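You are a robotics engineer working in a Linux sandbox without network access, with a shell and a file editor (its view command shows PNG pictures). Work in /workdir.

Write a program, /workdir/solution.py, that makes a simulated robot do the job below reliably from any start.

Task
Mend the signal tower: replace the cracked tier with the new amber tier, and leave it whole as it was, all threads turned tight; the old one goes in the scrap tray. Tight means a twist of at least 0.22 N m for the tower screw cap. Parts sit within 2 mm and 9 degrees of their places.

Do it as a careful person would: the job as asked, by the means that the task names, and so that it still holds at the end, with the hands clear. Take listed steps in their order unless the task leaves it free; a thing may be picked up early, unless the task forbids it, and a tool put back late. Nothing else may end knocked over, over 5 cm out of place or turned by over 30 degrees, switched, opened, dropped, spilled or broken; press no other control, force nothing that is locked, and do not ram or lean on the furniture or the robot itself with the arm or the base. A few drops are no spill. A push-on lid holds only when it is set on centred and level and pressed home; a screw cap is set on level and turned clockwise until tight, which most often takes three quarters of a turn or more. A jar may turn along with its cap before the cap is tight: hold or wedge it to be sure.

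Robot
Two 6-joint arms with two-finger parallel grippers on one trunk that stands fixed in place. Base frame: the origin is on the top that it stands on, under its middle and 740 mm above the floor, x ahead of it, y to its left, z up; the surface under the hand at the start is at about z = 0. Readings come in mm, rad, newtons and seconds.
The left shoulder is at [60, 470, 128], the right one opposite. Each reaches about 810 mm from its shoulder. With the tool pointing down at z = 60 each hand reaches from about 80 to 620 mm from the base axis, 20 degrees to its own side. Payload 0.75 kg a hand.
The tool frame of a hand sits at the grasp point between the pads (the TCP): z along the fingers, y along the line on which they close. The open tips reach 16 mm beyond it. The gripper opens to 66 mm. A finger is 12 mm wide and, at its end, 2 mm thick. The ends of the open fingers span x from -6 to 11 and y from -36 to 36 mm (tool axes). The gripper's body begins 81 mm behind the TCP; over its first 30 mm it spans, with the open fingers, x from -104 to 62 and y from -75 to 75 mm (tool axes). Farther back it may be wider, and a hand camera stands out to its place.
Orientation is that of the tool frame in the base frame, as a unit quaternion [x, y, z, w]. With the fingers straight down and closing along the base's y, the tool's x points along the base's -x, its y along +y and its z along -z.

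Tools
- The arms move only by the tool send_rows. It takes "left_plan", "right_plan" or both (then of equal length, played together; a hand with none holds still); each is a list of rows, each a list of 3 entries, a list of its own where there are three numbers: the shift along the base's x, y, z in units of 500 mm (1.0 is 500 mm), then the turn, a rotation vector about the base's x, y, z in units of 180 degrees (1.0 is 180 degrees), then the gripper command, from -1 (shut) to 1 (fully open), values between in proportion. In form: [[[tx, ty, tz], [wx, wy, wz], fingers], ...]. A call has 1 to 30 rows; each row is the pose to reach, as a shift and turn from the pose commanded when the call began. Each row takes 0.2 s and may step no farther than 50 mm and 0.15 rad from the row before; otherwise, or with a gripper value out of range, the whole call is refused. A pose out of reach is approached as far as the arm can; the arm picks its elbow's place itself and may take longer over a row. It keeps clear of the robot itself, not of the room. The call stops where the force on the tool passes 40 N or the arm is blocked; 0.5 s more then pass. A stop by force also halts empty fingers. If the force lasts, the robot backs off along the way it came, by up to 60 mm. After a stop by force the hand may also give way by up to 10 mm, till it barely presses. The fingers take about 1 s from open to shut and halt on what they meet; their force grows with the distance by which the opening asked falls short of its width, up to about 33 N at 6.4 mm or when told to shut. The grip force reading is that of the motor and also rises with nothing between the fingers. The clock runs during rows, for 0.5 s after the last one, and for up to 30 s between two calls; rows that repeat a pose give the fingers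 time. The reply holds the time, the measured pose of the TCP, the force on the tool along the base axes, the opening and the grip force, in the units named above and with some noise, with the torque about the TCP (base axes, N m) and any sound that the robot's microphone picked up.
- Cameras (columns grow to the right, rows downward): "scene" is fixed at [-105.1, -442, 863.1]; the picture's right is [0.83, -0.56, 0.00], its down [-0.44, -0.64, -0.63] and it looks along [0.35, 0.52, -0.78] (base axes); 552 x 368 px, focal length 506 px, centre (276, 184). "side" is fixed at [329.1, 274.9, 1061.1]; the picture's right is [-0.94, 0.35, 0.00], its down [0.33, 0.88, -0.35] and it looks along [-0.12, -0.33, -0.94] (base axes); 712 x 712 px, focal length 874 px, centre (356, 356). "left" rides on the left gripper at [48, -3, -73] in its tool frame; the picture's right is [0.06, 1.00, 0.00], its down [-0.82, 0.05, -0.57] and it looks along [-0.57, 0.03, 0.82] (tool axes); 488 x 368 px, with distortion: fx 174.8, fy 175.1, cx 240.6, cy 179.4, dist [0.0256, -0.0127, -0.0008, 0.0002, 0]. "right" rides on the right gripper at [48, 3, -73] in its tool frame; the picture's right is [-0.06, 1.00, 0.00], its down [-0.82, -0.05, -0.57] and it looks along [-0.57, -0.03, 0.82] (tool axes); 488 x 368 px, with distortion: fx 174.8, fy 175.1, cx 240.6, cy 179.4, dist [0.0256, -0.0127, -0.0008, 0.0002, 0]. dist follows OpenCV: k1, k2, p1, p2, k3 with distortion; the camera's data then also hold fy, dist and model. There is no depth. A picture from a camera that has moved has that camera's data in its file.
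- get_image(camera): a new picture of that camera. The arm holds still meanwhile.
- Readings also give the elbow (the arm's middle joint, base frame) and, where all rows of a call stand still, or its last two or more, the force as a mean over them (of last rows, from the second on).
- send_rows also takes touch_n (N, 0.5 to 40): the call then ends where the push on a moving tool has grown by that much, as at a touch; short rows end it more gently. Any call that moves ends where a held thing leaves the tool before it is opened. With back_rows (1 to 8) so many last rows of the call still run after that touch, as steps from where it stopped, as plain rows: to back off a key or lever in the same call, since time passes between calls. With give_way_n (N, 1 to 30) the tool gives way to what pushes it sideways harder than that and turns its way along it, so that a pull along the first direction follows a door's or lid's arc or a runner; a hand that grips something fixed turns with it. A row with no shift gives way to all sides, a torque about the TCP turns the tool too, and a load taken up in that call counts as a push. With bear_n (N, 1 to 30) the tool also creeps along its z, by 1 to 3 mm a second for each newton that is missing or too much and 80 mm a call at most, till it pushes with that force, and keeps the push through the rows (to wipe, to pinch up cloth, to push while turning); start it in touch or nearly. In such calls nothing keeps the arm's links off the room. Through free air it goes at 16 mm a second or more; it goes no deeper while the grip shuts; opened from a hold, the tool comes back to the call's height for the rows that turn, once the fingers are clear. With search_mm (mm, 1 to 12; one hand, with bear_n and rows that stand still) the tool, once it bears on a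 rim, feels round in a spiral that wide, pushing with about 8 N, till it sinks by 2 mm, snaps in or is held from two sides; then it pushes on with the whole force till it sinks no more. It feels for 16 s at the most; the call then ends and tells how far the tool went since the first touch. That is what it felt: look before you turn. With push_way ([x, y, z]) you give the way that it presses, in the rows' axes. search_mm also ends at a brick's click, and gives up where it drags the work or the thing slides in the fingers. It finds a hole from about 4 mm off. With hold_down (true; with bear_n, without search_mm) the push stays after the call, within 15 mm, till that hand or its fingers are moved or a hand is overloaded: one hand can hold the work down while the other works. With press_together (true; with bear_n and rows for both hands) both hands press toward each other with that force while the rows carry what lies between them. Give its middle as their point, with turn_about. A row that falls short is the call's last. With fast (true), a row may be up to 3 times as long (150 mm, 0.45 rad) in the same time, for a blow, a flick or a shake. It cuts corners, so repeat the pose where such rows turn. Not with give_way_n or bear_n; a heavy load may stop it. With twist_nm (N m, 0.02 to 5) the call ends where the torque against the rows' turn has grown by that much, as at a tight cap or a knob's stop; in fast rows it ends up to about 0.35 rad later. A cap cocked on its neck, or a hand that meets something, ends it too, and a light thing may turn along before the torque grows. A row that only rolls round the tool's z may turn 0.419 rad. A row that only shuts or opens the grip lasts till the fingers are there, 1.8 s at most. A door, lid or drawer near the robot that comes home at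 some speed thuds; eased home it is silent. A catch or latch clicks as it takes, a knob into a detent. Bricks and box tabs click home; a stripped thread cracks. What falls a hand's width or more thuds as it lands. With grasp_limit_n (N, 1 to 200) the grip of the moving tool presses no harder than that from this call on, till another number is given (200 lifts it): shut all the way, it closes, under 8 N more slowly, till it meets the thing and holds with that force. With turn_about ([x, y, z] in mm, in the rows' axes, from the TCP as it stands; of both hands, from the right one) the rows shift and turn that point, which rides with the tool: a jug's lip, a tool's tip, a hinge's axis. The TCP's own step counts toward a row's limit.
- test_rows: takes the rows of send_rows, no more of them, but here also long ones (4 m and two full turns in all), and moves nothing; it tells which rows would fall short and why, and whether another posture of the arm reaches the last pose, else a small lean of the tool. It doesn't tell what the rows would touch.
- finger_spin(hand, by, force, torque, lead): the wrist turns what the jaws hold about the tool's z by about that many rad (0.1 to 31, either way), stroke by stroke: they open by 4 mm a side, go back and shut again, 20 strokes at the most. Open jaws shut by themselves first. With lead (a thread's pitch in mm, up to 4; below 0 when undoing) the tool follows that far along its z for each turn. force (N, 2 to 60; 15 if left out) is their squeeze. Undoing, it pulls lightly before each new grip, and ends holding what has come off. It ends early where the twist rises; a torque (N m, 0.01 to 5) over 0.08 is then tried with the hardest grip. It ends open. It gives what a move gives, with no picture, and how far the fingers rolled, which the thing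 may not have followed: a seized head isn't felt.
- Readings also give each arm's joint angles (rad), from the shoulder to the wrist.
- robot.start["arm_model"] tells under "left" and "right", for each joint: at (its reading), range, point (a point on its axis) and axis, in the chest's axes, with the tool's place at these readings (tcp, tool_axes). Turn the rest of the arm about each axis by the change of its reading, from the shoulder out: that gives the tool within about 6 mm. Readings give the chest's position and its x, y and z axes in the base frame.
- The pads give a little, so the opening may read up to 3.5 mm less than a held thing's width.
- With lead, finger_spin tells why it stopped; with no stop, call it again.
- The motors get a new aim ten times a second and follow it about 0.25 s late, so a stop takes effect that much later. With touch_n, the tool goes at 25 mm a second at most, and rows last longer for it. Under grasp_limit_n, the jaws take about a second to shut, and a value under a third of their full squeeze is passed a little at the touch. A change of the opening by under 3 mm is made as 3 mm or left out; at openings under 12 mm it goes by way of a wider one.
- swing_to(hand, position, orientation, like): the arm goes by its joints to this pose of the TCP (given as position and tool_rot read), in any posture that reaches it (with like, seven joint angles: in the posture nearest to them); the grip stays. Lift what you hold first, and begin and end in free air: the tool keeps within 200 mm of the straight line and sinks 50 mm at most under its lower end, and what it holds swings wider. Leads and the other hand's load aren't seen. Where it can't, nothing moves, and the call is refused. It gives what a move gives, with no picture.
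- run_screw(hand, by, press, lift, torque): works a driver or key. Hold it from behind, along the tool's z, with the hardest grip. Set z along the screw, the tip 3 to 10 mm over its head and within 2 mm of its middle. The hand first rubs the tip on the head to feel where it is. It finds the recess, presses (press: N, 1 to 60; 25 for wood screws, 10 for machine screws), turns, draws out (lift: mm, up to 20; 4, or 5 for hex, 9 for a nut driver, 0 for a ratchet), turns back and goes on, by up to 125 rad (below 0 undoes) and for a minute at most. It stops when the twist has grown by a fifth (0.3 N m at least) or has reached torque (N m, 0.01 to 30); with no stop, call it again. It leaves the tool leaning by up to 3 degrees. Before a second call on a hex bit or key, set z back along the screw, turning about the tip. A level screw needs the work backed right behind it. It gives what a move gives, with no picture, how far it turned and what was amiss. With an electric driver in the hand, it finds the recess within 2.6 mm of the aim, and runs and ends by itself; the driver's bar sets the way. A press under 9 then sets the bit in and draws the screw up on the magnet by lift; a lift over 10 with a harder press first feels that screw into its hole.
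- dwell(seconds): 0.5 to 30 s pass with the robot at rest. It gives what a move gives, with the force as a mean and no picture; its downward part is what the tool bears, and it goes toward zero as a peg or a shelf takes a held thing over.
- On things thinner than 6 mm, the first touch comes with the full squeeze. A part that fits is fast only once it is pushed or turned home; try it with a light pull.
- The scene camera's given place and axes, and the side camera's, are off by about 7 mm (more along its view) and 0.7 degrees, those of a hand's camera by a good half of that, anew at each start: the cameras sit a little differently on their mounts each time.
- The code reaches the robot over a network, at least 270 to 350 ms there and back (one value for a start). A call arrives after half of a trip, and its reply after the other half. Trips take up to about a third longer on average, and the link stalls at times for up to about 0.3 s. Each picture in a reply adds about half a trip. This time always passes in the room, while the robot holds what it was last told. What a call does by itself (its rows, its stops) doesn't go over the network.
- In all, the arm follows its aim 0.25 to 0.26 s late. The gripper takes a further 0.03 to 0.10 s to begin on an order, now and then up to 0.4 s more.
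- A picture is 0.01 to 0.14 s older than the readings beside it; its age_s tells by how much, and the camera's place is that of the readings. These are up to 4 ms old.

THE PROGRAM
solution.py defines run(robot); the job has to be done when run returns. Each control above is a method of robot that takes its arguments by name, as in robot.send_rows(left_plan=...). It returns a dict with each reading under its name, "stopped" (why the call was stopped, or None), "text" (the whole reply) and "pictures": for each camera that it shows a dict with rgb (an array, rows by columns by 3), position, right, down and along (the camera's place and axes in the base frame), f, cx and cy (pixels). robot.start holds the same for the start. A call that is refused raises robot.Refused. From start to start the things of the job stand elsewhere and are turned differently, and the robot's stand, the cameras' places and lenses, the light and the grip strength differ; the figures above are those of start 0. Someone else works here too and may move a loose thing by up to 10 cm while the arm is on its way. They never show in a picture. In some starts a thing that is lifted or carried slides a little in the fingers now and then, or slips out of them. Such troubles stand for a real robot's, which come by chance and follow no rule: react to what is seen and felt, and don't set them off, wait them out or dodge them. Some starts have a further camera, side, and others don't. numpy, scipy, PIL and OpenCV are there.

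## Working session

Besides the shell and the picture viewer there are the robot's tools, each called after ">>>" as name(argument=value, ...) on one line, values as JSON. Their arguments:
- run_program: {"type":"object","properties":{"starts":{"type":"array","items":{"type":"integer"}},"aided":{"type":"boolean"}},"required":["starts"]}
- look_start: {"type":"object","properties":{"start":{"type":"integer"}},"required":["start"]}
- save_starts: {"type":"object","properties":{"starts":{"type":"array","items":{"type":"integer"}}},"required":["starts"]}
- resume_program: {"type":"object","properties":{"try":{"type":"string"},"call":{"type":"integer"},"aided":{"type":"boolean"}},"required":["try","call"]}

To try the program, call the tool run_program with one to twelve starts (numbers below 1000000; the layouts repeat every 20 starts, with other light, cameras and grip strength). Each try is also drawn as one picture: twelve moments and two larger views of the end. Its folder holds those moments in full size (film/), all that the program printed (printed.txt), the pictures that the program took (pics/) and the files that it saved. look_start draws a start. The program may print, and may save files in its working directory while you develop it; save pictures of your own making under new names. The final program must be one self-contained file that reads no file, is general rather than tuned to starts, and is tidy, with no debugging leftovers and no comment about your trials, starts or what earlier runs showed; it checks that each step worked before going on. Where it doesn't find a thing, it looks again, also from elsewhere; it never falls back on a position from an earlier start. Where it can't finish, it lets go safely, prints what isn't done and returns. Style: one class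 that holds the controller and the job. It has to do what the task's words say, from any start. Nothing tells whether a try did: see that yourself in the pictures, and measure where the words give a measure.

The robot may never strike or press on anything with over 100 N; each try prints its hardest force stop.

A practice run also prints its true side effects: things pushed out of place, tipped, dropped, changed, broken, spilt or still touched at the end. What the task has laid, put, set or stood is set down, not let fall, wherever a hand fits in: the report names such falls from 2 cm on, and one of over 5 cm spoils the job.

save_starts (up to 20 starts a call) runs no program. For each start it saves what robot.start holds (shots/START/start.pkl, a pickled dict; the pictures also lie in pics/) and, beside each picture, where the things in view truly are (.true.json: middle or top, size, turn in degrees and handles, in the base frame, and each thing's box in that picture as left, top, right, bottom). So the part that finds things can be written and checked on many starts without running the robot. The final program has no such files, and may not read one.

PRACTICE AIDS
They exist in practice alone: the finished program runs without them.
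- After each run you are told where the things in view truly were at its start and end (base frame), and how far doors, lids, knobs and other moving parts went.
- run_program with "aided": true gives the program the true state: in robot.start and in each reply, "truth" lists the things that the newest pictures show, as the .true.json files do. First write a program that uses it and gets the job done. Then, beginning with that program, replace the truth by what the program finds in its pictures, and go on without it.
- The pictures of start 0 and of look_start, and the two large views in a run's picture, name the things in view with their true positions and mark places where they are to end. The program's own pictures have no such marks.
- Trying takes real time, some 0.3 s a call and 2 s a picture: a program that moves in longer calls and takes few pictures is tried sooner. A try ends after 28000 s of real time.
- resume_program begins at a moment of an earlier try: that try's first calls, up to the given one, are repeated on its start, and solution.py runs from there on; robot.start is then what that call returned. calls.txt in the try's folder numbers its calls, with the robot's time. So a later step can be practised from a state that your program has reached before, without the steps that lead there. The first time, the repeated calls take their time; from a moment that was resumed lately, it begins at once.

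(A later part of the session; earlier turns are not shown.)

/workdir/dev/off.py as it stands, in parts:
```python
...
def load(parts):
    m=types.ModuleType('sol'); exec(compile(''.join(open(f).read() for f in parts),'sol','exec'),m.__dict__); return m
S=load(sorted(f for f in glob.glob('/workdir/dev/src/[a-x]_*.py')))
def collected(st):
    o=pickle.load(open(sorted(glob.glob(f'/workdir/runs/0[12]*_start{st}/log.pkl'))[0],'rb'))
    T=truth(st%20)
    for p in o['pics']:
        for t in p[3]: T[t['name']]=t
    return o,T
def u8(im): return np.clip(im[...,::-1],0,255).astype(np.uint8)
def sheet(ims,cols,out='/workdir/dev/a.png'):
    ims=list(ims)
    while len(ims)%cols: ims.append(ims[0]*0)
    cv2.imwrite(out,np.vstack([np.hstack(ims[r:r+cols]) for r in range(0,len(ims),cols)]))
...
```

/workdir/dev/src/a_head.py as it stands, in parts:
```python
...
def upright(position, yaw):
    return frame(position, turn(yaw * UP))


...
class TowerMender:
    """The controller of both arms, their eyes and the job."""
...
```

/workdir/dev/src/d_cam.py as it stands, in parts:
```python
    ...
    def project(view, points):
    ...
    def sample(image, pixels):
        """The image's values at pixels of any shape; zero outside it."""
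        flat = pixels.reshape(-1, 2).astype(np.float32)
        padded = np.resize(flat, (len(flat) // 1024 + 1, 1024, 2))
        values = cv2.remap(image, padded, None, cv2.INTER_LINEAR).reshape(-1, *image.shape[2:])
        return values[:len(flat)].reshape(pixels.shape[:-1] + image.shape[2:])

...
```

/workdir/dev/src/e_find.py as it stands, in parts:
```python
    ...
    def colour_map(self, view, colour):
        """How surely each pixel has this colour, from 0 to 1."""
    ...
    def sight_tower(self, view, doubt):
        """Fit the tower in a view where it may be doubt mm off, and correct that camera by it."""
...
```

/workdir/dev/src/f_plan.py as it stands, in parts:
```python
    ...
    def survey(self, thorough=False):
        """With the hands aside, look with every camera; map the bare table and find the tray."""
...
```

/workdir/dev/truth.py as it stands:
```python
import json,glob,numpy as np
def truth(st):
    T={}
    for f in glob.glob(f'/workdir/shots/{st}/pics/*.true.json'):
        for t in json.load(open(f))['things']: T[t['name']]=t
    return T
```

```bash
cd /workdir; ls dev/src; cat > dev/c5.py <<'P'
from off import *
import os
# cache calibrated survey views
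C={}
for st in range(100,120):
    o,T=collected(st); m=S.TowerMender(types.SimpleNamespace(start=o['start']))
    c=np.array(T['red tier']['centre'])*[1,1,0]; m.tower=S.upright(c,np.pi); pics=o['pics']
    def look(p): m.state=p[1]; return m.look(p[0],p[2])
    V=[look(p) for p in pics[:4]]
    [m.sight_tower(v,70) for v in V if v.camera in S.HANDS]; [m.sight_tower(look(p),25) for p in pics[4:]]
    V=[look(p) for p in pics[:4]]; [m.sight_tower(v,30) for v in V]
    for v in V: v.image=v.image.astype(np.float16); v.open=v.open.astype(np.uint8); v.maps={}
    C[st]=(V,m.tower,T,c)
pickle.dump(C,open('/workdir/dev/survey.pkl','wb'))
P
python3 dev/c5.py; cat >> dev/off.py <<'P'
def surveys():
    C=pickle.load(open('/workdir/dev/survey.pkl','rb'))
    for st,(V,tower,T,c) in C.items():
        m=S.TowerMender(types.SimpleNamespace(start=pickle.load(open(f'/workdir/shots/{st%20}/start.pkl','rb')))); m.tower=tower
        V=[types.SimpleNamespace(**{**vars(v),'image':v.image.astype(np.float32),'open':v.open.astype(np.float32),'maps':{}}) for v in V]
        yield st,m,V,T,tower[:3,3]-c
P
cat > dev/c6.py <<'P'
from off import *
ims=[]
for st,m,V,T,off in surveys():
    if st>105: break
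    c=np.array(T['scrap tray']['centre'])*[1,1,0]+off
    G=c+np.stack(np.meshgrid(np.arange(-140,140,2.),np.arange(-140,140,2.),[32.],indexing='ij'),-1)[:,:,0]
    for v in V:
        u=m.project(v,G); a=u8(m.sample(v.image,u)); b=u8(np.dstack([m.sample(m.colour_map(v,'red')*v.open,u)*255]*3))
        for im in (a,b): cv2.rectangle(im,(30,40),(110,100),(255,255,0)); ims.append(im)
sheet(ims,8)
P
python3 dev/c6.py
```

```text
a_head.py
b_kin.py
c_motion.py
d_cam.py
e_find.py
f_plan.py
g_job.py
z_collect.py
```

View /workdir/dev/a.png

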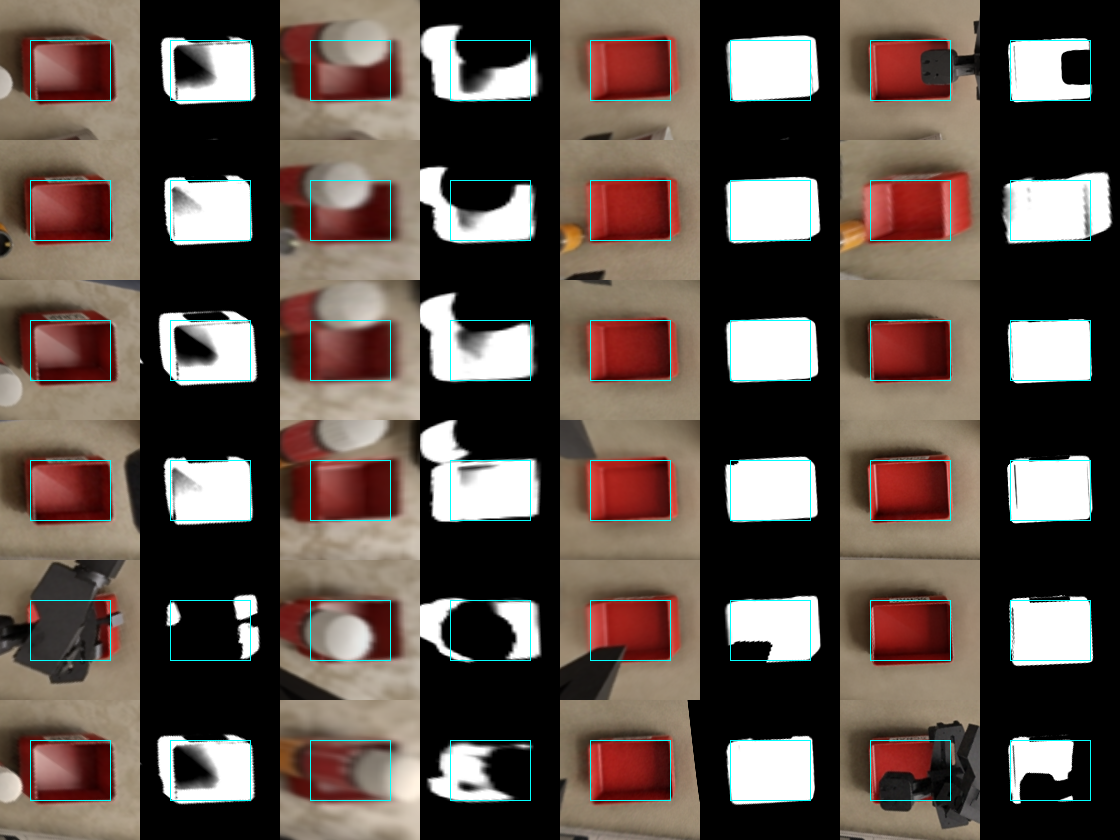

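```bash
cd /workdir; ls; ls dev dev/src; wc -l dev/src/*; cat dev/src/a_head.py dev/src/b_kin.py
```

```text
dev
pics
runs
shots
solution.py
start0
dev:
a.png
an1.py
an10.py
an11.py
an12.py
an13.py
an2.py
an3.py
an4.py
an4b.py
an5.py
an6.py
an7.py
an8.py
an9.py
b.png
base.py
c1.py
c2.py
c3.py
c4.py
c5.py
c6.py
cal.pkl
cal2.pkl
ctl.py
e1.py
e10.py
e11.py
e12.py
e13.py
e2.py
e3.py
e4.py
e5.py
e6.py
e7.py
e8.py
e9.py
fit.py
kin.py
lay.py
m_left_0.png
m_left_1.png
m_right_0.png
m_right_1.png
m_scene_0.png
m_scene_1.png
m_side_0.png
m_side_1.png
mk.sh
model0.py
mont.py
off.py
res.sh
sheet.py
show.sh
src
survey.pkl
t1.png
t2.png
t3.png
t5.png
truth.py
vis.py
zoom.py

dev/src:
a_head.py
b_kin.py
c_motion.py
d_cam.py
e_find.py
f_plan.py
g_job.py
z_collect.py
  158 dev/src/a_head.py
   87 dev/src/b_kin.py
  169 dev/src/c_motion.py
  253 dev/src/d_cam.py
  169 dev/src/e_find.py
  221 dev/src/f_plan.py
  270 dev/src/g_job.py
   18 dev/src/z_collect.py
 1345 total
"""Mend the signal tower: swap its cracked tier for the new amber one.

Lengths are in mm and angles in rad. A pose is a 4 x 4 matrix in the base frame.
A part's own frame lies in the middle of its foot, with z up and x toward its key.
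"""
import itertools
from types import SimpleNamespace

import cv2
import numpy as np
from scipy.optimize import least_squares
from scipy.spatial.transform import Rotation

HANDS = ("left", "right")
JOINTS = [0, 1, 3, 4, 5, 6]
UP = np.array([0.0, 0.0, 1.0])
DEG = np.pi / 180

# The kit.
RADIUS = 26.5
PITCH = 40
FIRST_SEAT = 42
ROD_TOP = 177
KEY_HEIGHT = 45
THREAD_PITCH = 1
TIGHT = 0.27
PLATE = (49.1, 55.7, 8.8)
LABEL = (32.5, 45.7, 26.8)
TRAY = (80, 60, 40)
TRAY_FLOOR = 4
HEIGHT = {"green": 46, "cracked": 46, "amber": 46, "red": 46, "cap": 18}
LEVEL = {"green": 0, "cracked": 1, "amber": 1, "red": 2, "cap": 3}
COLOUR = {"green": "green", "cracked": "amber", "amber": "amber", "red": "red", "cap": "white"}

# The hand and its way of working.
FINGER = np.array([[9.33, 0.03, 16], [-0.93, -0.11, 16], [12.54, 11.16, -4], [-12.48, 3.14, -14]])
HAND_POINTS = np.array([[x, side * y, z] for side in (1, -1) for x, y, z in (
    (-3, 36, 21), (9, 36, 21), (-12, 47, -10), (12, 47, -10), (0, 61, -30), (-20, 75, -50), (20, 75, -50),
    (-30, 77, -81), (0, 77, -81), (30, 77, -81), (-30, 50, -81), (30, 50, -81), (-65, 30, -81),
    (-90, 35, -81), (-110, 25, -81), (-110, 8, -81), (-110, 25, -140), (45, 20, -58), (70, 20, -58),
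    (70, 0, -58), (70, 20, -95), (40, 40, -150), (-40, 40, -150), (40, 40, -210), (-40, 40, -210))], float)
GRASP_HEIGHT = {"cracked": 35, "amber": 35, "red": 35, "cap": 26.5}
YAWS = np.arange(24) * 15 * DEG
LEANS = np.array([0, 12, 24, 36]) * DEG
TRAVEL_HEIGHT = 238
MAX_STRETCH = 0.989
MAX_HEADING = 150 * DEG

# Mixes of red, green and blue that rise where an edge is crossed into that colour.
CONTRAST = {
    "red": (1, -1, 0), "amber": (1, 0, -1), "green": (-1, 1, 0), "blue": (0, 0, 1),
    "white": (0.33, 0.33, 0.33), "dark": (-0.5, -0.5, 0), "black": (-0.33, -0.33, -0.33),
}
TABLE_COLOUR = np.array([145, 130, 108], np.float32)

# The map of the table.
CELL = 4
GRID = np.stack(np.meshgrid(np.arange(-160, 641, CELL), np.arange(-560, 561, CELL), [0.0],
                            indexing="ij"), -1)[:, :, 0]


def turn(vector):
    """The rotation matrix of a rotation vector."""
    return Rotation.from_rotvec(vector).as_matrix()


def frame(position=(0, 0, 0), rotation=np.eye(3)):
    pose = np.eye(4)
    pose[:3, :3], pose[:3, 3] = rotation, position
    return pose


def upright(position, yaw):
    return frame(position, turn(yaw * UP))


def pointing_down(position, yaw, lean=0.0):
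    """A tool pose whose camera looks toward yaw and whose fingers lean that way."""
    return frame(position, turn(yaw * UP) @ turn([0, np.pi - lean, 0]))


def moved(pose, shift, rotation=(0, 0, 0)):
    """The pose shifted, and turned about its own origin, along the base axes."""
    return frame(pose[:3, 3] + shift, turn(rotation) @ pose[:3, :3])


def at_height(pose, z):
    return moved(pose, (z - pose[2, 3]) * UP)


def gap(goal, pose):
    """The shift and the rotation vector that take pose to goal."""
    rotation = Rotation.from_matrix(goal[:3, :3] @ pose[:3, :3].T).as_rotvec()
    return np.r_[goal[:3, 3] - pose[:3, 3], rotation]


def carry(pose, points):
    return points @ pose[:3, :3].T + pose[:3, 3]


def unit(vectors):
    return vectors / (np.linalg.norm(vectors, axis=-1, keepdims=True) + 1e-12)


def swing(a, b):
    """The shortest rotation vector from direction a to direction b."""
    axis = np.cross(unit(a), unit(b))
    return unit(axis) * np.arctan2(np.linalg.norm(axis), unit(a) @ unit(b))


def wrap(angle):
    return (angle + np.pi) % (2 * np.pi) - np.pi


def bearing(vectors):
    return np.arctan2(vectors[..., 1], vectors[..., 0])


def circle(radius, z, angles):
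    angles = np.asarray(angles, float)
    return np.stack([radius * np.cos(angles), radius * np.sin(angles), z + 0 * angles], -1)


def ramp(values, low, high):
    return np.clip((values - low) / (high - low), 0, 1)


def arc_edge(radius, z, angles, outward, upward, contrast):
    """Edge points, a row each: place, tangent, the way into the colour and its contrast mix."""
    radial = circle(1, 0, angles)
    return np.c_[circle(radius, z, angles), np.cross(UP, radial), outward * radial + upward * UP,
                 np.tile(CONTRAST[contrast], (len(radial), 1))]


def line_edge(a, b, inward, count, contrast):
    a, b = np.array(a, float), np.array(b, float)
    share = (np.arange(count)[:, None] + 0.5) / count
    return np.c_[a + share * (b - a), np.tile(np.r_[unit(b - a), inward, CONTRAST[contrast]], (count, 1))]


class TowerMender:
    """The controller of both arms, their eyes and the job."""

    def __init__(self, robot):
        self.robot = robot
        self.state = robot.start
        self.arms = {name: self.make_arm(name) for name in HANDS}
        self.fixed_cameras = {name: None for name in robot.start["pictures"] if name not in HANDS}
        self.gains = {}
        self.tower = None
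        self.stack = ["green", "cracked", "red", "cap"]
        self.key = None
        self.tray = None
        self.poses = {}
        self.views = []
        self.bare = None
        self.false_leads = []

    # ------------------------------------------------------------------ kinematics

    def make_arm(self, name):
        model = self.state["arm_model"][name]
        chest = np.array(self.state["chest position"], float)
        points = np.array(model["point"])[JOINTS] + chest
        axes = unit(np.array(model["axis"])[JOINTS])
        twists = np.zeros((6, 4, 4))
        twists[:, :3, :3] = np.cross(np.eye(3), axes[:, None])
        twists[:, :3, 3] = np.cross(points, axes)
        rotation = Rotation.from_matrix(np.array(model["tool_axes"]).T).as_matrix()
        home = frame(model["tcp"] + chest, rotation)
        shoulder, elbow, wrist = points[[1, 2, 4]]
        return SimpleNamespace(
            name=name, side=np.sign(shoulder[1]), at=np.array(model["at"])[JOINTS], home=home,
            points=points, axes=axes, twists=twists, shoulder=shoulder,
            span=np.linalg.norm(elbow - shoulder) + np.linalg.norm(wrist - elbow),
            hand_length=np.linalg.norm(home[:3, 3] - wrist),
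            errors=np.zeros(12), offsets=np.zeros(6), given_mount=None, rough_mount=None, mount=None, sightings=[],
            lag_rising=np.radians([-0.1, 0.1, 0.05, -0.1, -0.15, -0.3]),
            lag_falling=np.radians([0.12, 2.15, 0.7, 0.15, 0.25, 0.3]),
            command=None, parked=False, fingers=1.0, held=None, grip=None, drag=0.0)

    @staticmethod
    def chain(arm, joints):
        """The motions of the base and of each link, away from the model's posture."""
        angles = (joints - arm.at)[:, None, None]
        steps = np.eye(4) + np.sin(angles) * arm.twists + (1 - np.cos(angles)) * arm.twists @ arm.twists
        return np.array(list(itertools.accumulate(steps, np.matmul)))

    def forward(self, arm, joints):
        return self.chain(arm, joints)[-1] @ arm.home

    def jacobian(self, arm, joints):
        links = self.chain(arm, joints)
        axes = np.einsum("jab,jb->ja", links[:, :3, :3], arm.axes)
        points = np.einsum("jab,jb->ja", links[:, :3, :3], arm.points) + links[:, :3, 3]
        return np.c_[np.cross(axes, (links[-1] @ arm.home)[:3, 3] - points), axes].T

    def inverse(self, arm, pose, joints):
        """The joint angles near the given ones that put the tool at pose."""
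        scale = np.array([1, 1, 1, 200, 200, 200])
        for _ in range(40):
            jacobian = self.jacobian(arm, joints) * scale[:, None]
            error = gap(pose, self.forward(arm, joints)) * scale
            step = np.linalg.solve(jacobian.T @ jacobian + 25 * np.eye(6), jacobian.T @ error)
            joints = joints + step / max(1, np.abs(step).max() / 0.3)
            if np.abs(step).max() < 1e-5:
                break
        return joints

    def reading(self, arm, what):
        return np.array(self.state[f"{arm.name}_{what}"], float)

    def read_pose(self, arm):
        return frame(self.reading(arm, "position"), Rotation.from_quat(self.reading(arm, "tool_rot")).as_matrix())

    def joints(self, arm, pose=None):
        """The joint readings that go with a pose as the motors read it."""
        pose = self.read_pose(arm) if pose is None else pose
        return self.inverse(arm, pose, self.reading(arm, "joint angles")[JOINTS])

    def tool(self, arm):
        """Where the tool truly is."""
        return self.forward(arm, self.joints(arm) + arm.offsets)

    @staticmethod
    def wrist(arm, poses):
        """The wrist's place, seen from the shoulder."""
        return poses[..., :3, 3] - arm.hand_length * poses[..., :3, 2] - arm.shoulder

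    def stretch(self, arm, poses):
        return np.linalg.norm(self.wrist(arm, poses), axis=-1) / arm.span

    def heading(self, arm, poses):
        """How far the hand is rolled from the middle of its range, anticlockwise from above."""
        return wrap(bearing(poses[..., :3, 1]) - np.pi / 2 - bearing(self.wrist(arm, poses)))

    def within_reach(self, arm, pose):
        """The pose, leaned about the TCP as far as the arm needs to reach it."""
        axis = unit(np.cross(pose[:3, 3] - arm.shoulder, UP))
        for _ in range(240):
            if self.stretch(arm, pose) <= MAX_STRETCH:
                return pose
            pose = moved(pose, 0, axis * 0.25 * DEG)
        raise RuntimeError(f"a place is beyond the reach of the {arm.name} arm")
```

```bash
cd /workdir; cat dev/src/c_motion.py dev/src/d_cam.py
```

```text
    # ------------------------------------------------------------------ motion

    def send(self, arm, poses, **options):
        """Play poses, given as the motors read them. Tells why the robot stopped, if it did."""
        self.views = []
        for first in range(0, len(poses), 30):
            batch = poses[first:first + 30]
            steps = [gap(pose, arm.command) for pose in batch]
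            rows = [[(step[:3] / 500).tolist(), (step[3:] / np.pi).tolist(), arm.fingers] for step in steps]
            self.state = self.robot.send_rows(**{f"{arm.name}_plan": rows}, **options)
            arm.command = self.read_pose(arm) if "now the measured one" in self.state["text"] else batch[-1]
            if self.state["stopped"]:
                return self.state["stopped"]
        return None

    def anchor(self, arm, pose):
        """Go by the joints to a pose in free air, which makes the commanded pose known again."""
        like = np.zeros(7)
        like[JOINTS] = self.joints(arm)
        self.state = self.robot.swing_to(
            hand=arm.name, position=pose[:3, 3].tolist(), like=like.tolist(),
            orientation=Rotation.from_matrix(pose[:3, :3]).as_quat().tolist())
        arm.command = pose

    def lag(self, arm):
        return self.joints(arm) - self.joints(arm, arm.command)

    def line(self, arm, start, goal, stride):
        """Poses along a straight line, rolling the way that the wrist's range allows."""
        shift = goal[:3, 3] - start[:3, 3]
        tilt = swing(start[:3, 2], goal[:3, 2])
        roll = bearing(((turn(tilt) @ start[:3, :3]).T @ goal[:3, :3])[:, 0])
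        yaws = [self.heading(arm, pose) + bearing(self.wrist(arm, pose)) for pose in (start, goal)]
        roll += 2 * np.pi * np.round((yaws[0] - yaws[1] - roll) / (2 * np.pi))
        count = int(max(np.linalg.norm(shift) / stride, np.hypot(np.linalg.norm(tilt), roll) / 0.1)) + 1
        return [self.within_reach(arm, moved(start @ upright((0, 0, 0), roll * t), shift * t, tilt * t))
                for t in np.arange(1, count + 1) / count]

    def commands(self, arm, poses):
        """Commands for true poses, each joint ahead by the lag that friction gives it; and its last run."""
        joints, lag, run, commands = self.joints(arm), self.lag(arm), np.zeros(6), []
        for pose in poses:
            step = self.inverse(arm, pose, joints + arm.offsets) - arm.offsets - joints
            run = np.where(step * run > 0, run + step, step)
            lag = np.where(step > 0, np.maximum(lag - 8 * step, np.minimum(arm.lag_rising, lag)),
                           np.minimum(lag - 8 * step, np.maximum(arm.lag_falling, lag)))
            joints = joints + step
            commands.append(self.forward(arm, joints - lag))
        return commands, run

    def play(self, arm, commands, rests=1):
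        """Play commands and rest at the last. A stop, or the loss of the held part, is an error."""
        stopped = self.send(arm, self.spaced(arm, commands) + commands[-1:] * rests)
        if arm.held and (self.reading(arm, "grip_width") < 44 or "left the tool" in (stopped or "")):
            lost, arm.held = arm.held, None
            raise RuntimeError(f"the {lost} part slipped out of the fingers")
        if stopped:
            raise RuntimeError(f"the {arm.name} arm was stopped: {stopped}")

    @staticmethod
    def spaced(arm, commands):
        """The commands, with rows put in where a step would be too long for the robot."""
        rows = []
        for before, after in zip([arm.command] + commands, commands):
            step = gap(after, before)
            count = int(max(np.linalg.norm(step[:3]) / 45, np.linalg.norm(step[3:]) / 0.14)) + 1
            rows += [moved(before, step[:3] * i / count, step[3:] * i / count) for i in range(1, count + 1)]
        return rows

    def move(self, arm, goal, stride=25, free=True):
        """Go straight to a pose. A move through free air also teaches the joints' lag."""
        poses = self.line(arm, self.tool(arm), goal, stride)
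        commands, run = self.commands(arm, poses)
        stretched = self.stretch(arm, poses[-1]) > 0.96
        self.play(arm, commands, 5 if stretched else 1)
        if np.linalg.norm(gap(poses[-1], self.tool(arm))[:3]) > 18:
            raise RuntimeError(f"the {arm.name} arm fell short of its aim")
        if free and not stretched:
            lag, limit = self.lag(arm), 0.3 * DEG
            arm.lag_rising += (run > 0.02) * np.clip(0.5 * (lag - arm.lag_rising), -limit, limit)
            arm.lag_falling += (run < -0.02) * np.clip(0.5 * (lag - arm.lag_falling), -limit, limit)

    def rise(self, arm):
        here = self.tool(arm)
        if here[2, 3] < TRAVEL_HEIGHT - 8:
            self.move(arm, at_height(here, TRAVEL_HEIGHT))

    def travel(self, arm, goal):
        """Go up, across above everything, and down to a pose."""
        for other in self.arms.values():
            if other is not arm and not other.parked:
                self.park(other)
        arm.parked = False
        self.rise(arm)
        self.move(arm, at_height(goal, max(goal[2, 3], TRAVEL_HEIGHT)))
        if goal[2, 3] < TRAVEL_HEIGHT:
            self.move(arm, goal)

    def park(self, arm):
        """Stand aside, looking at the tower."""
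        place = np.array([230, arm.side * 340, 330])
        aim = np.array([230, 0, 0]) if self.tower is None else self.tower[:3, 3]
        pose = pointing_down(place, bearing(aim - place), 22 * DEG)
        if arm.command is not None:
            self.rise(arm)
            self.move(arm, pose)
        self.anchor(arm, self.forward(arm, self.inverse(arm, pose, self.joints(arm)) - arm.offsets))
        arm.parked = True

    def push(self, arm):
        return self.reading(arm, "contact_force")[2]

    def feel(self, arm, goal, force=6):
        """Go up or down to a pose in short steps, till something resists. Tells how far is left."""
        here = self.tool(arm)
        way = np.sign(goal[2, 3] - here[2, 3])
        poses = self.line(arm, here, goal, 2)
        drag = arm.drag if way < 0 else 6
        for pose, command in zip(poses, self.commands(arm, poses)[0]):
            self.play(arm, [command], 5 if self.stretch(arm, pose) > 0.96 else 2)
            behind, resistance = way * (pose[2, 3] - self.tool(arm)[2, 3]), -way * self.push(arm) - drag
            if behind > 6 or (behind > 0.5 and resistance > force) or resistance > 2 * force:
                break
        return way * (goal[2, 3] - self.tool(arm)[2, 3])

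    def settle(self, arm, goal, tolerance=(0.5, 0.5, 1.2, 0.009, 0.009, 0.015)):
        """Home in on a pose by the few joints whose smallest sure steps help most."""
        goal, tolerance = self.within_reach(arm, goal), np.array(tolerance)
        least = np.radians([0.15, 0.3, 0.25, 0.25, 0.25, 0.3])
        scatter = np.radians([0.05, 0.1, 0.08, 0.08, 0.08, 0.15])
        stretched = self.stretch(arm, goal) > 0.96
        miss = gap(goal, self.tool(arm))
        if np.linalg.norm(miss[:3]) > 5 or np.linalg.norm(miss[3:]) > 0.04:
            self.move(arm, goal)
        for _ in range(8):
            joints, error = self.joints(arm), gap(goal, self.tool(arm)) / tolerance
            jacobian = self.jacobian(arm, joints + arm.offsets) / tolerance[:, None]
            best, step = error @ error, None
            if best < 2:
                return
            for used in np.array(list(itertools.product([True, False], repeat=6))[:-1]):
                wanted = np.zeros(6)
                wanted[used] = np.linalg.lstsq(jacobian[:, used], error, rcond=None)[0]
                trial = np.sign(wanted) * np.maximum(np.abs(wanted), least)
                cost = np.sum((error - jacobian @ trial) ** 2) + np.sum((jacobian * scatter)[:, used] ** 2)
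                if cost < best:
                    best, step = cost, trial
            if step is None:
                return
            lag = np.select([step > 0, step < 0], [arm.lag_rising, arm.lag_falling],
                            (arm.lag_rising + arm.lag_falling) / 2)
            command = self.forward(arm, joints + step - lag)
            self.play(arm, [command], 5 if stretched else 1)
            if not stretched:
                made = self.joints(arm) - joints
                change = np.where(np.abs(made) < least / 4, -np.sign(step) * least / 2, 0.3 * (made - step))
                arm.lag_rising += (step > 0) * np.clip(change, -least, least)
                arm.lag_falling += (step < 0) * np.clip(change, -least, least)

    def grip(self, arm, fingers):
        arm.fingers = fingers
        self.send(arm, [arm.command] * 2)

    def roll(self, arm, angle, sink=0.0, **options):
        """Turn a hand that points down about its own axis, anticlockwise from above."""
        count = int(abs(angle) / (8 * DEG)) + 1
        return self.send(arm, [arm.command @ upright(sink * t * UP, -angle * t)
                               for t in np.arange(1, count + 1) / count], **options)

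    # ------------------------------------------------------------------ cameras

    def look(self, camera, picture=None):
        """A view: the picture, balanced on the table's colour, with the camera's best known pose."""
        if picture is None:
            picture = self.robot.get_image(camera=camera)["pictures"][camera]
        axes = Rotation.from_matrix(np.array([picture[key] for key in ("right", "down", "along")]).T)
        view = SimpleNamespace(
            camera=camera, pose=frame(picture["position"], axes.as_matrix()),
            image=cv2.GaussianBlur(picture["rgb"].astype(np.float32), (0, 0), 0.6),
            open=np.ones(picture["rgb"].shape[:2], np.float32),
            focal=np.array([picture["f"], picture.get("fy", picture["f"])]),
            centre=np.array([picture["cx"], picture["cy"]]) - 0.5,
            distortion=picture.get("dist", np.zeros(5)), maps={})
        if camera in HANDS:
            self.mount_view(self.arms[camera], view)
        elif self.fixed_cameras[camera] is not None:
            view.pose = self.fixed_cameras[camera]
        if camera not in self.gains:
            self.gains[camera] = TABLE_COLOUR / self.table_colour(view)
        view.image *= self.gains[camera]
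        if camera in HANDS and self.arms[camera].held:
            self.check_held(self.arms[camera], view)
        return view

    def mount_view(self, arm, view):
        """Place a hand's view by the calibrated arm, and blank its fingers."""
        width = self.reading(arm, "grip_width")
        fingers = [(FINGER + [0, width / 2, 0]) * [1, side, 1] for side in (1, -1)]
        if arm.given_mount is None:
            arm.given_mount = np.linalg.inv(self.read_pose(arm)) @ view.pose
        view.joints = self.joints(arm, view.pose @ np.linalg.inv(arm.given_mount))
        if arm.mount is None:
            arm.mount = arm.rough_mount = self.find_mount(arm, view, fingers)
        view.pose = arm.mount
        for near, far, near_root, far_root in fingers:
            outline = self.project(view, np.array([near, far, near_root, far_root]))
            rays = outline[:2] + 600 * unit(outline[2:] - outline[:2])
            self.blank(view, np.r_[outline[:2], rays, [[rays[0, 0], rays[1, 1]]]])
        view.pose = self.forward(arm, view.joints + arm.offsets) @ arm.mount

    def find_mount(self, arm, view, fingers):
        """Where the camera truly sits on the hand, told by the fingertips in its picture."""
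        edges = []
        for corners in fingers:
            for a, b, start, end in ((0, 1, 0.2, 0.8), (0, 2, 0.1, 1), (1, 3, 0.1, 1)):
                a, b = corners[a], corners[b]
                edges.append(line_edge(a + start * (b - a), a + end * (b - a),
                                       unit(corners.mean(0) - (a + b) / 2), 9, "black"))
        edges = np.vstack(edges)
        view.pose = arm.given_mount
        shifts = np.mgrid[-12:13, -12:13, -21:22:1.5].reshape(3, -1).T @ view.pose[:3, :3].T
        fit = self.register(view, lambda eye: edges, np.eye(4), [20, 20, 20, 1e-5, 1e-5, 1e-5], shifts, (3, 2))
        return np.linalg.inv(fit.pose) @ view.pose if fit.quality > 0.5 else view.pose

    def table_colour(self, view):
        ground = GRID[(np.abs(GRID[..., 0] - 200) < 200) & (np.abs(GRID[..., 1]) < 400)]
        pixels = self.project(view, ground)
        colours = self.sample(view.image, pixels)[self.sample(view.open, pixels) > 0.99]
        brightness = colours.sum(1)
        low, high = np.percentile(brightness, [45, 85])
        return np.median(colours[(brightness >= low) & (brightness <= high)], axis=0)

    @staticmethod
    def project(view, points):
        local = (points - view.pose[:3, 3]) @ view.pose[:3, :3]
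        depth = np.maximum(local[..., 2], 1e-3)
        x, y = local[..., 0] / depth, local[..., 1] / depth
        r2 = np.minimum(x * x + y * y, 4)
        k1, k2, p1, p2, k3 = view.distortion
        radial = 1 + r2 * (k1 + r2 * (k2 + r2 * k3))
        bent = np.stack([x * radial + 2 * p1 * x * y + p2 * (r2 + 2 * x * x),
                         y * radial + 2 * p2 * x * y + p1 * (r2 + 2 * y * y)], -1)
        return np.clip(bent * view.focal + view.centre, -2000, 2000)

    @staticmethod
    def sample(image, pixels):
        """The image's values at pixels of any shape; zero outside it."""
        flat = pixels.reshape(-1, 2).astype(np.float32)
        padded = np.resize(flat, (len(flat) // 1024 + 1, 1024, 2))
        values = cv2.remap(image, padded, None, cv2.INTER_LINEAR).reshape(-1, *image.shape[2:])
        return values[:len(flat)].reshape(pixels.shape[:-1] + image.shape[2:])

    @staticmethod
    def blank(view, pixels):
        """Leave what lies within these pixels out of account."""
        hull = cv2.convexHull(np.round(pixels).astype(np.int32))
        cv2.fillConvexPoly(view.open, hull, 0)
        cv2.polylines(view.open, [hull], True, 0, 7)

    # ------------------------------------------------------------------ fitting edges

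    def edge_pixels(self, view, pose, edges):
        """Where edges lie in the picture, with their tangents and their normals into the colour."""
        pixels, ahead, inside = (self.project(view, carry(pose, edges[:, :3] + 0.2 * step))
                                 for step in (0, edges[:, 3:6], edges[:, 6:9]))
        tangents = unit(ahead - pixels)
        normals = tangents[:, ::-1] * [-1, 1]
        return pixels, tangents, normals * np.sign(np.sum((inside - pixels) * normals, 1, keepdims=True))

    def edge_scores(self, view, pose, edges, shifts):
        """How well the edges lie on the picture's, for each shift of the pose."""
        smooth = cv2.GaussianBlur(view.image, (0, 0), 1.2)
        normals = self.edge_pixels(view, pose, edges)[2]
        pixels = self.project(view, carry(pose, edges[:, :3]) + shifts[:, None])
        rise = self.sample(smooth, pixels + normals) - self.sample(smooth, pixels - normals)
        rise = np.clip(np.sum(rise * edges[:, 9:], -1), -4, 14) * (self.sample(view.open, pixels) > 0.99)
        return rise.mean(1)

    def find_edges(self, view, pose, edges, reach):
        """For each edge point: the step found within reach pixels, its normal and its weight."""
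        pixels, tangents, normals = self.edge_pixels(view, pose, edges)
        across = np.arange(-reach - 1, reach + 1.01, 0.25)
        strips = (pixels[:, None, None] + normals[:, None, None] * across[:, None, None]
                  + tangents[:, None, None] * np.array([[-1], [0], [1]]))
        profile = np.einsum("nslc,nc->ns", self.sample(view.image, strips), edges[:, 9:]) / 3
        rise, across = profile[:, 8:] - profile[:, :-8], across[4:-4]
        peaks = (rise[:, 2:-2] >= rise[:, 1:-3]) & (rise[:, 2:-2] >= rise[:, 3:-1])
        merit = rise[:, 2:-2] * peaks * np.exp(-0.5 * (across[2:-2] / reach) ** 2)
        index, rows = np.argmax(merit, 1) + 2, np.arange(len(edges))
        before, peak, after = (rise[rows, index + k] for k in (-2, 0, 2))
        fraction = np.clip(0.5 * (before - after) / np.minimum(before - 2 * peak + after, -1e-6), -1, 1)
        found = pixels + normals * (across[index] + 0.5 * fraction)[:, None]
        seen = self.sample(view.open, strips).min((1, 2)) > 0.99
        return found, normals, seen * (merit.max(1) > 6) * np.minimum(1, peak / 20), seen

    def register(self, view, outline, guess, spread, shifts=None, reaches=(5, 3, 2, 2)):
        """Fit the pose of a thing whose outline(eye) gives its edges as seen from eye.

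        spread tells how far the guess may be off along and about the base axes.
        """
        def edges_at(pose):
            return outline(carry(np.linalg.inv(pose), view.pose[:3, 3]))

        def misses(step, edges, found, normals, weights):
            pixels = self.project(view, carry(moved(guess, step[:3], step[3:]), edges[:, :3]))
            return np.r_[np.sum((pixels - found) * normals, 1) * weights, 0.6 * step / spread]

        step = np.zeros(6)
        if shifts is not None:
            step[:3] = shifts[np.argmax(self.edge_scores(view, guess, edges_at(guess), shifts))]
        for reach in reaches:
            pose = moved(guess, step[:3], step[3:])
            edges = edges_at(pose)
            found, normals, weights, seen = self.find_edges(view, pose, edges, reach)
            result = least_squares(misses, step, args=(edges, found, normals, weights), x_scale="jac",
                                   loss=self.forgiving_loss, f_scale=reach / 4, max_nfev=25)
            step = result.x
        good = (weights > 0) & (np.abs(result.fun[:-6]) < 0.8 * weights)
        return SimpleNamespace(
            pose=moved(guess, step[:3], step[3:]), quality=good.sum() / max(seen.sum(), 0.3 * len(seen)),
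            covariance=0.6 ** 2 * np.linalg.inv(result.jac.T @ result.jac))

    @staticmethod
    def forgiving_loss(squares):
        """Cauchy's loss for the edges, and plain squares for the six terms of the prior."""
        loss = np.array([np.log1p(squares), 1 / (1 + squares), np.zeros(len(squares))])
        loss[0, -6:], loss[1, -6:] = squares[-6:], 1
        return loss

    @staticmethod
    def facing(eye):
        """The bearing of eye from a part's axis, and half the arc of the side that it sees."""
        return bearing(eye), np.arccos(min(1, (RADIUS + 0.5) / np.hypot(eye[0], eye[1])))

    def side_edges(self, name, eye, foot=0):
        """The edges of a tier's coloured band, or of the cap's foot."""
        middle, half = self.facing(eye)
        angles = middle + half * np.linspace(-0.85, 0.85, 17)
        if half < 0.3:
            return []
        if name == "cap":
            return [arc_edge(RADIUS - 0.15, foot, angles, 0, 1, "blue")]
        colour = COLOUR[name]
        edges = [arc_edge(RADIUS, foot + 9.7, angles, 0, 1, colour), arc_edge(RADIUS, foot + 40, angles, 0, -1, colour)]
        for radial in circle(1, 0, [middle - half, middle + half]):
            flank = (RADIUS + 0.75) * radial + foot * UP
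            edges.append(line_edge(flank + 13 * UP, flank + 37 * UP, -radial, 5, colour))
        return edges

    def top_edges(self, name, eye, foot=0):
        """The far edge of a part's top, and the inside of a tier's rim."""
        middle, half = self.facing(eye)
        far = middle + np.pi + (np.pi - half - 0.1) * np.linspace(-1, 1, 49)
        if name == "cap":
            return [arc_edge(RADIUS, foot + HEIGHT[name], far, -1, 0, "blue")]
        return [arc_edge(21, foot + HEIGHT[name], np.arange(48) * 7.5 * DEG, 1, 0, "white"),
                arc_edge(RADIUS, foot + HEIGHT[name], far[::2], -1, 0, "dark")]

    def part_outline(self, name):
        return lambda eye: np.vstack(self.side_edges(name, eye) + self.top_edges(name, eye))

    def tower_outline(self, eye):
        """The edges of the plate, its label, the white base and the stack."""
        x, y, z = PLATE
        inner, outer, half_length = LABEL
        plate = [line_edge((inner, -24, z), (inner, 24, z), (1, 0, 0), 10, "white"),
                 line_edge((outer, -24, z), (outer, 24, z), (-1, 0, 0), 10, "white")]
        for side in (1, -1):
            low_x, low_y = z * (side * eye[0] < x), z * (side * eye[1] < y)
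            plate += [line_edge((side * x, -46, low_x), (side * x, 46, low_x), (-side, 0, 0), 16, "dark"),
                      line_edge((-39, side * y, low_y), (39, side * y, low_y), (0, -side, 0), 14, "dark"),
                      line_edge((inner + 2, side * half_length, z), (outer - 2, side * half_length, z),
                                (0, -side, 0), 3, "white")]
        plate = np.vstack(plate)
        sight = plate[:, None, :3] + np.linspace(0, 1, 200)[:, None] * (eye - plate[:, None, :3])
        behind = (np.hypot(sight[..., 0], sight[..., 1]) < RADIUS + 3) & (sight[..., 2] < self.stack_top() + 2)
        edges = [plate[~behind.any(1)]]
        middle, half = self.facing(eye)
        if half > 0.3:
            angles = middle + half * np.linspace(-0.85, 0.85, 17)
            edges += [arc_edge(RADIUS, 10.3, angles, 0, 1, "white"), arc_edge(RADIUS, 48, angles, 0, -1, "white")]
        for name in self.stack:
            edges += self.side_edges(name, eye, self.seat(name))
        if self.stack[-1] == "cap":
            edges += self.top_edges("cap", eye, self.seat("cap"))
        return np.vstack(edges)

    @staticmethod
    def seat(name):
        """The height of a part's foot on the rod. A tier's foot reaches into the tier below."""
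        return FIRST_SEAT + PITCH * LEVEL[name] + (HEIGHT["green"] - PITCH if name == "cap" else 0)

    def stack_top(self):
        return self.seat(self.stack[-1]) + HEIGHT[self.stack[-1]]

    def key_yaw(self, view, pose):
        """How far a tier's brass key lies from the x axis of pose; None where no key shows."""
        angles = np.arange(360) * DEG
        pixels = self.project(view, carry(pose, np.array([circle(r, KEY_HEIGHT, angles) for r in (15, 17, 19)])))
        red, yellow, light = (self.sample(tint, pixels) for tint in self.tints(view))
        brass = (ramp(yellow, 0, 0.5) * np.exp(light)).mean(0)
        window = np.arange(-14, 15)
        sums = brass[(np.arange(360)[:, None] + window[7:-7]) % 360].mean(1)
        if sums.max() < 0.08:
            return None
        around = np.argmax(sums) + window
        return np.average(around, weights=ramp(brass[around % 360] / sums.max(), 0.2, 0.7)) * DEG

    def check_held(self, arm, view):
        """Measure how the held part sits in the fingers, then blank it in the view."""
        name, camera = arm.held, view.pose
        view.pose = arm.mount
        shifts = np.mgrid[-8:9, 0:1, -8:15].reshape(3, -1).T * 1.0
        fit = self.register(view, self.part_outline(name), arm.grip, [3, 0.7, 4, 0.7 * DEG, 3 * DEG, 0.7 * DEG], shifts)
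        key = 0 if name == "cap" else self.key_yaw(view, fit.pose)
        view.grip_seen = fit.quality > 0.45 and key is not None
        if view.grip_seen:
            arm.grip = fit.pose @ upright((0, 0, 0), key)
        hull = np.vstack([circle(RADIUS + 1, z, YAWS) for z in (0, HEIGHT[name])])
        self.blank(view, self.project(view, carry(arm.grip, hull)))
        view.pose = camera
```

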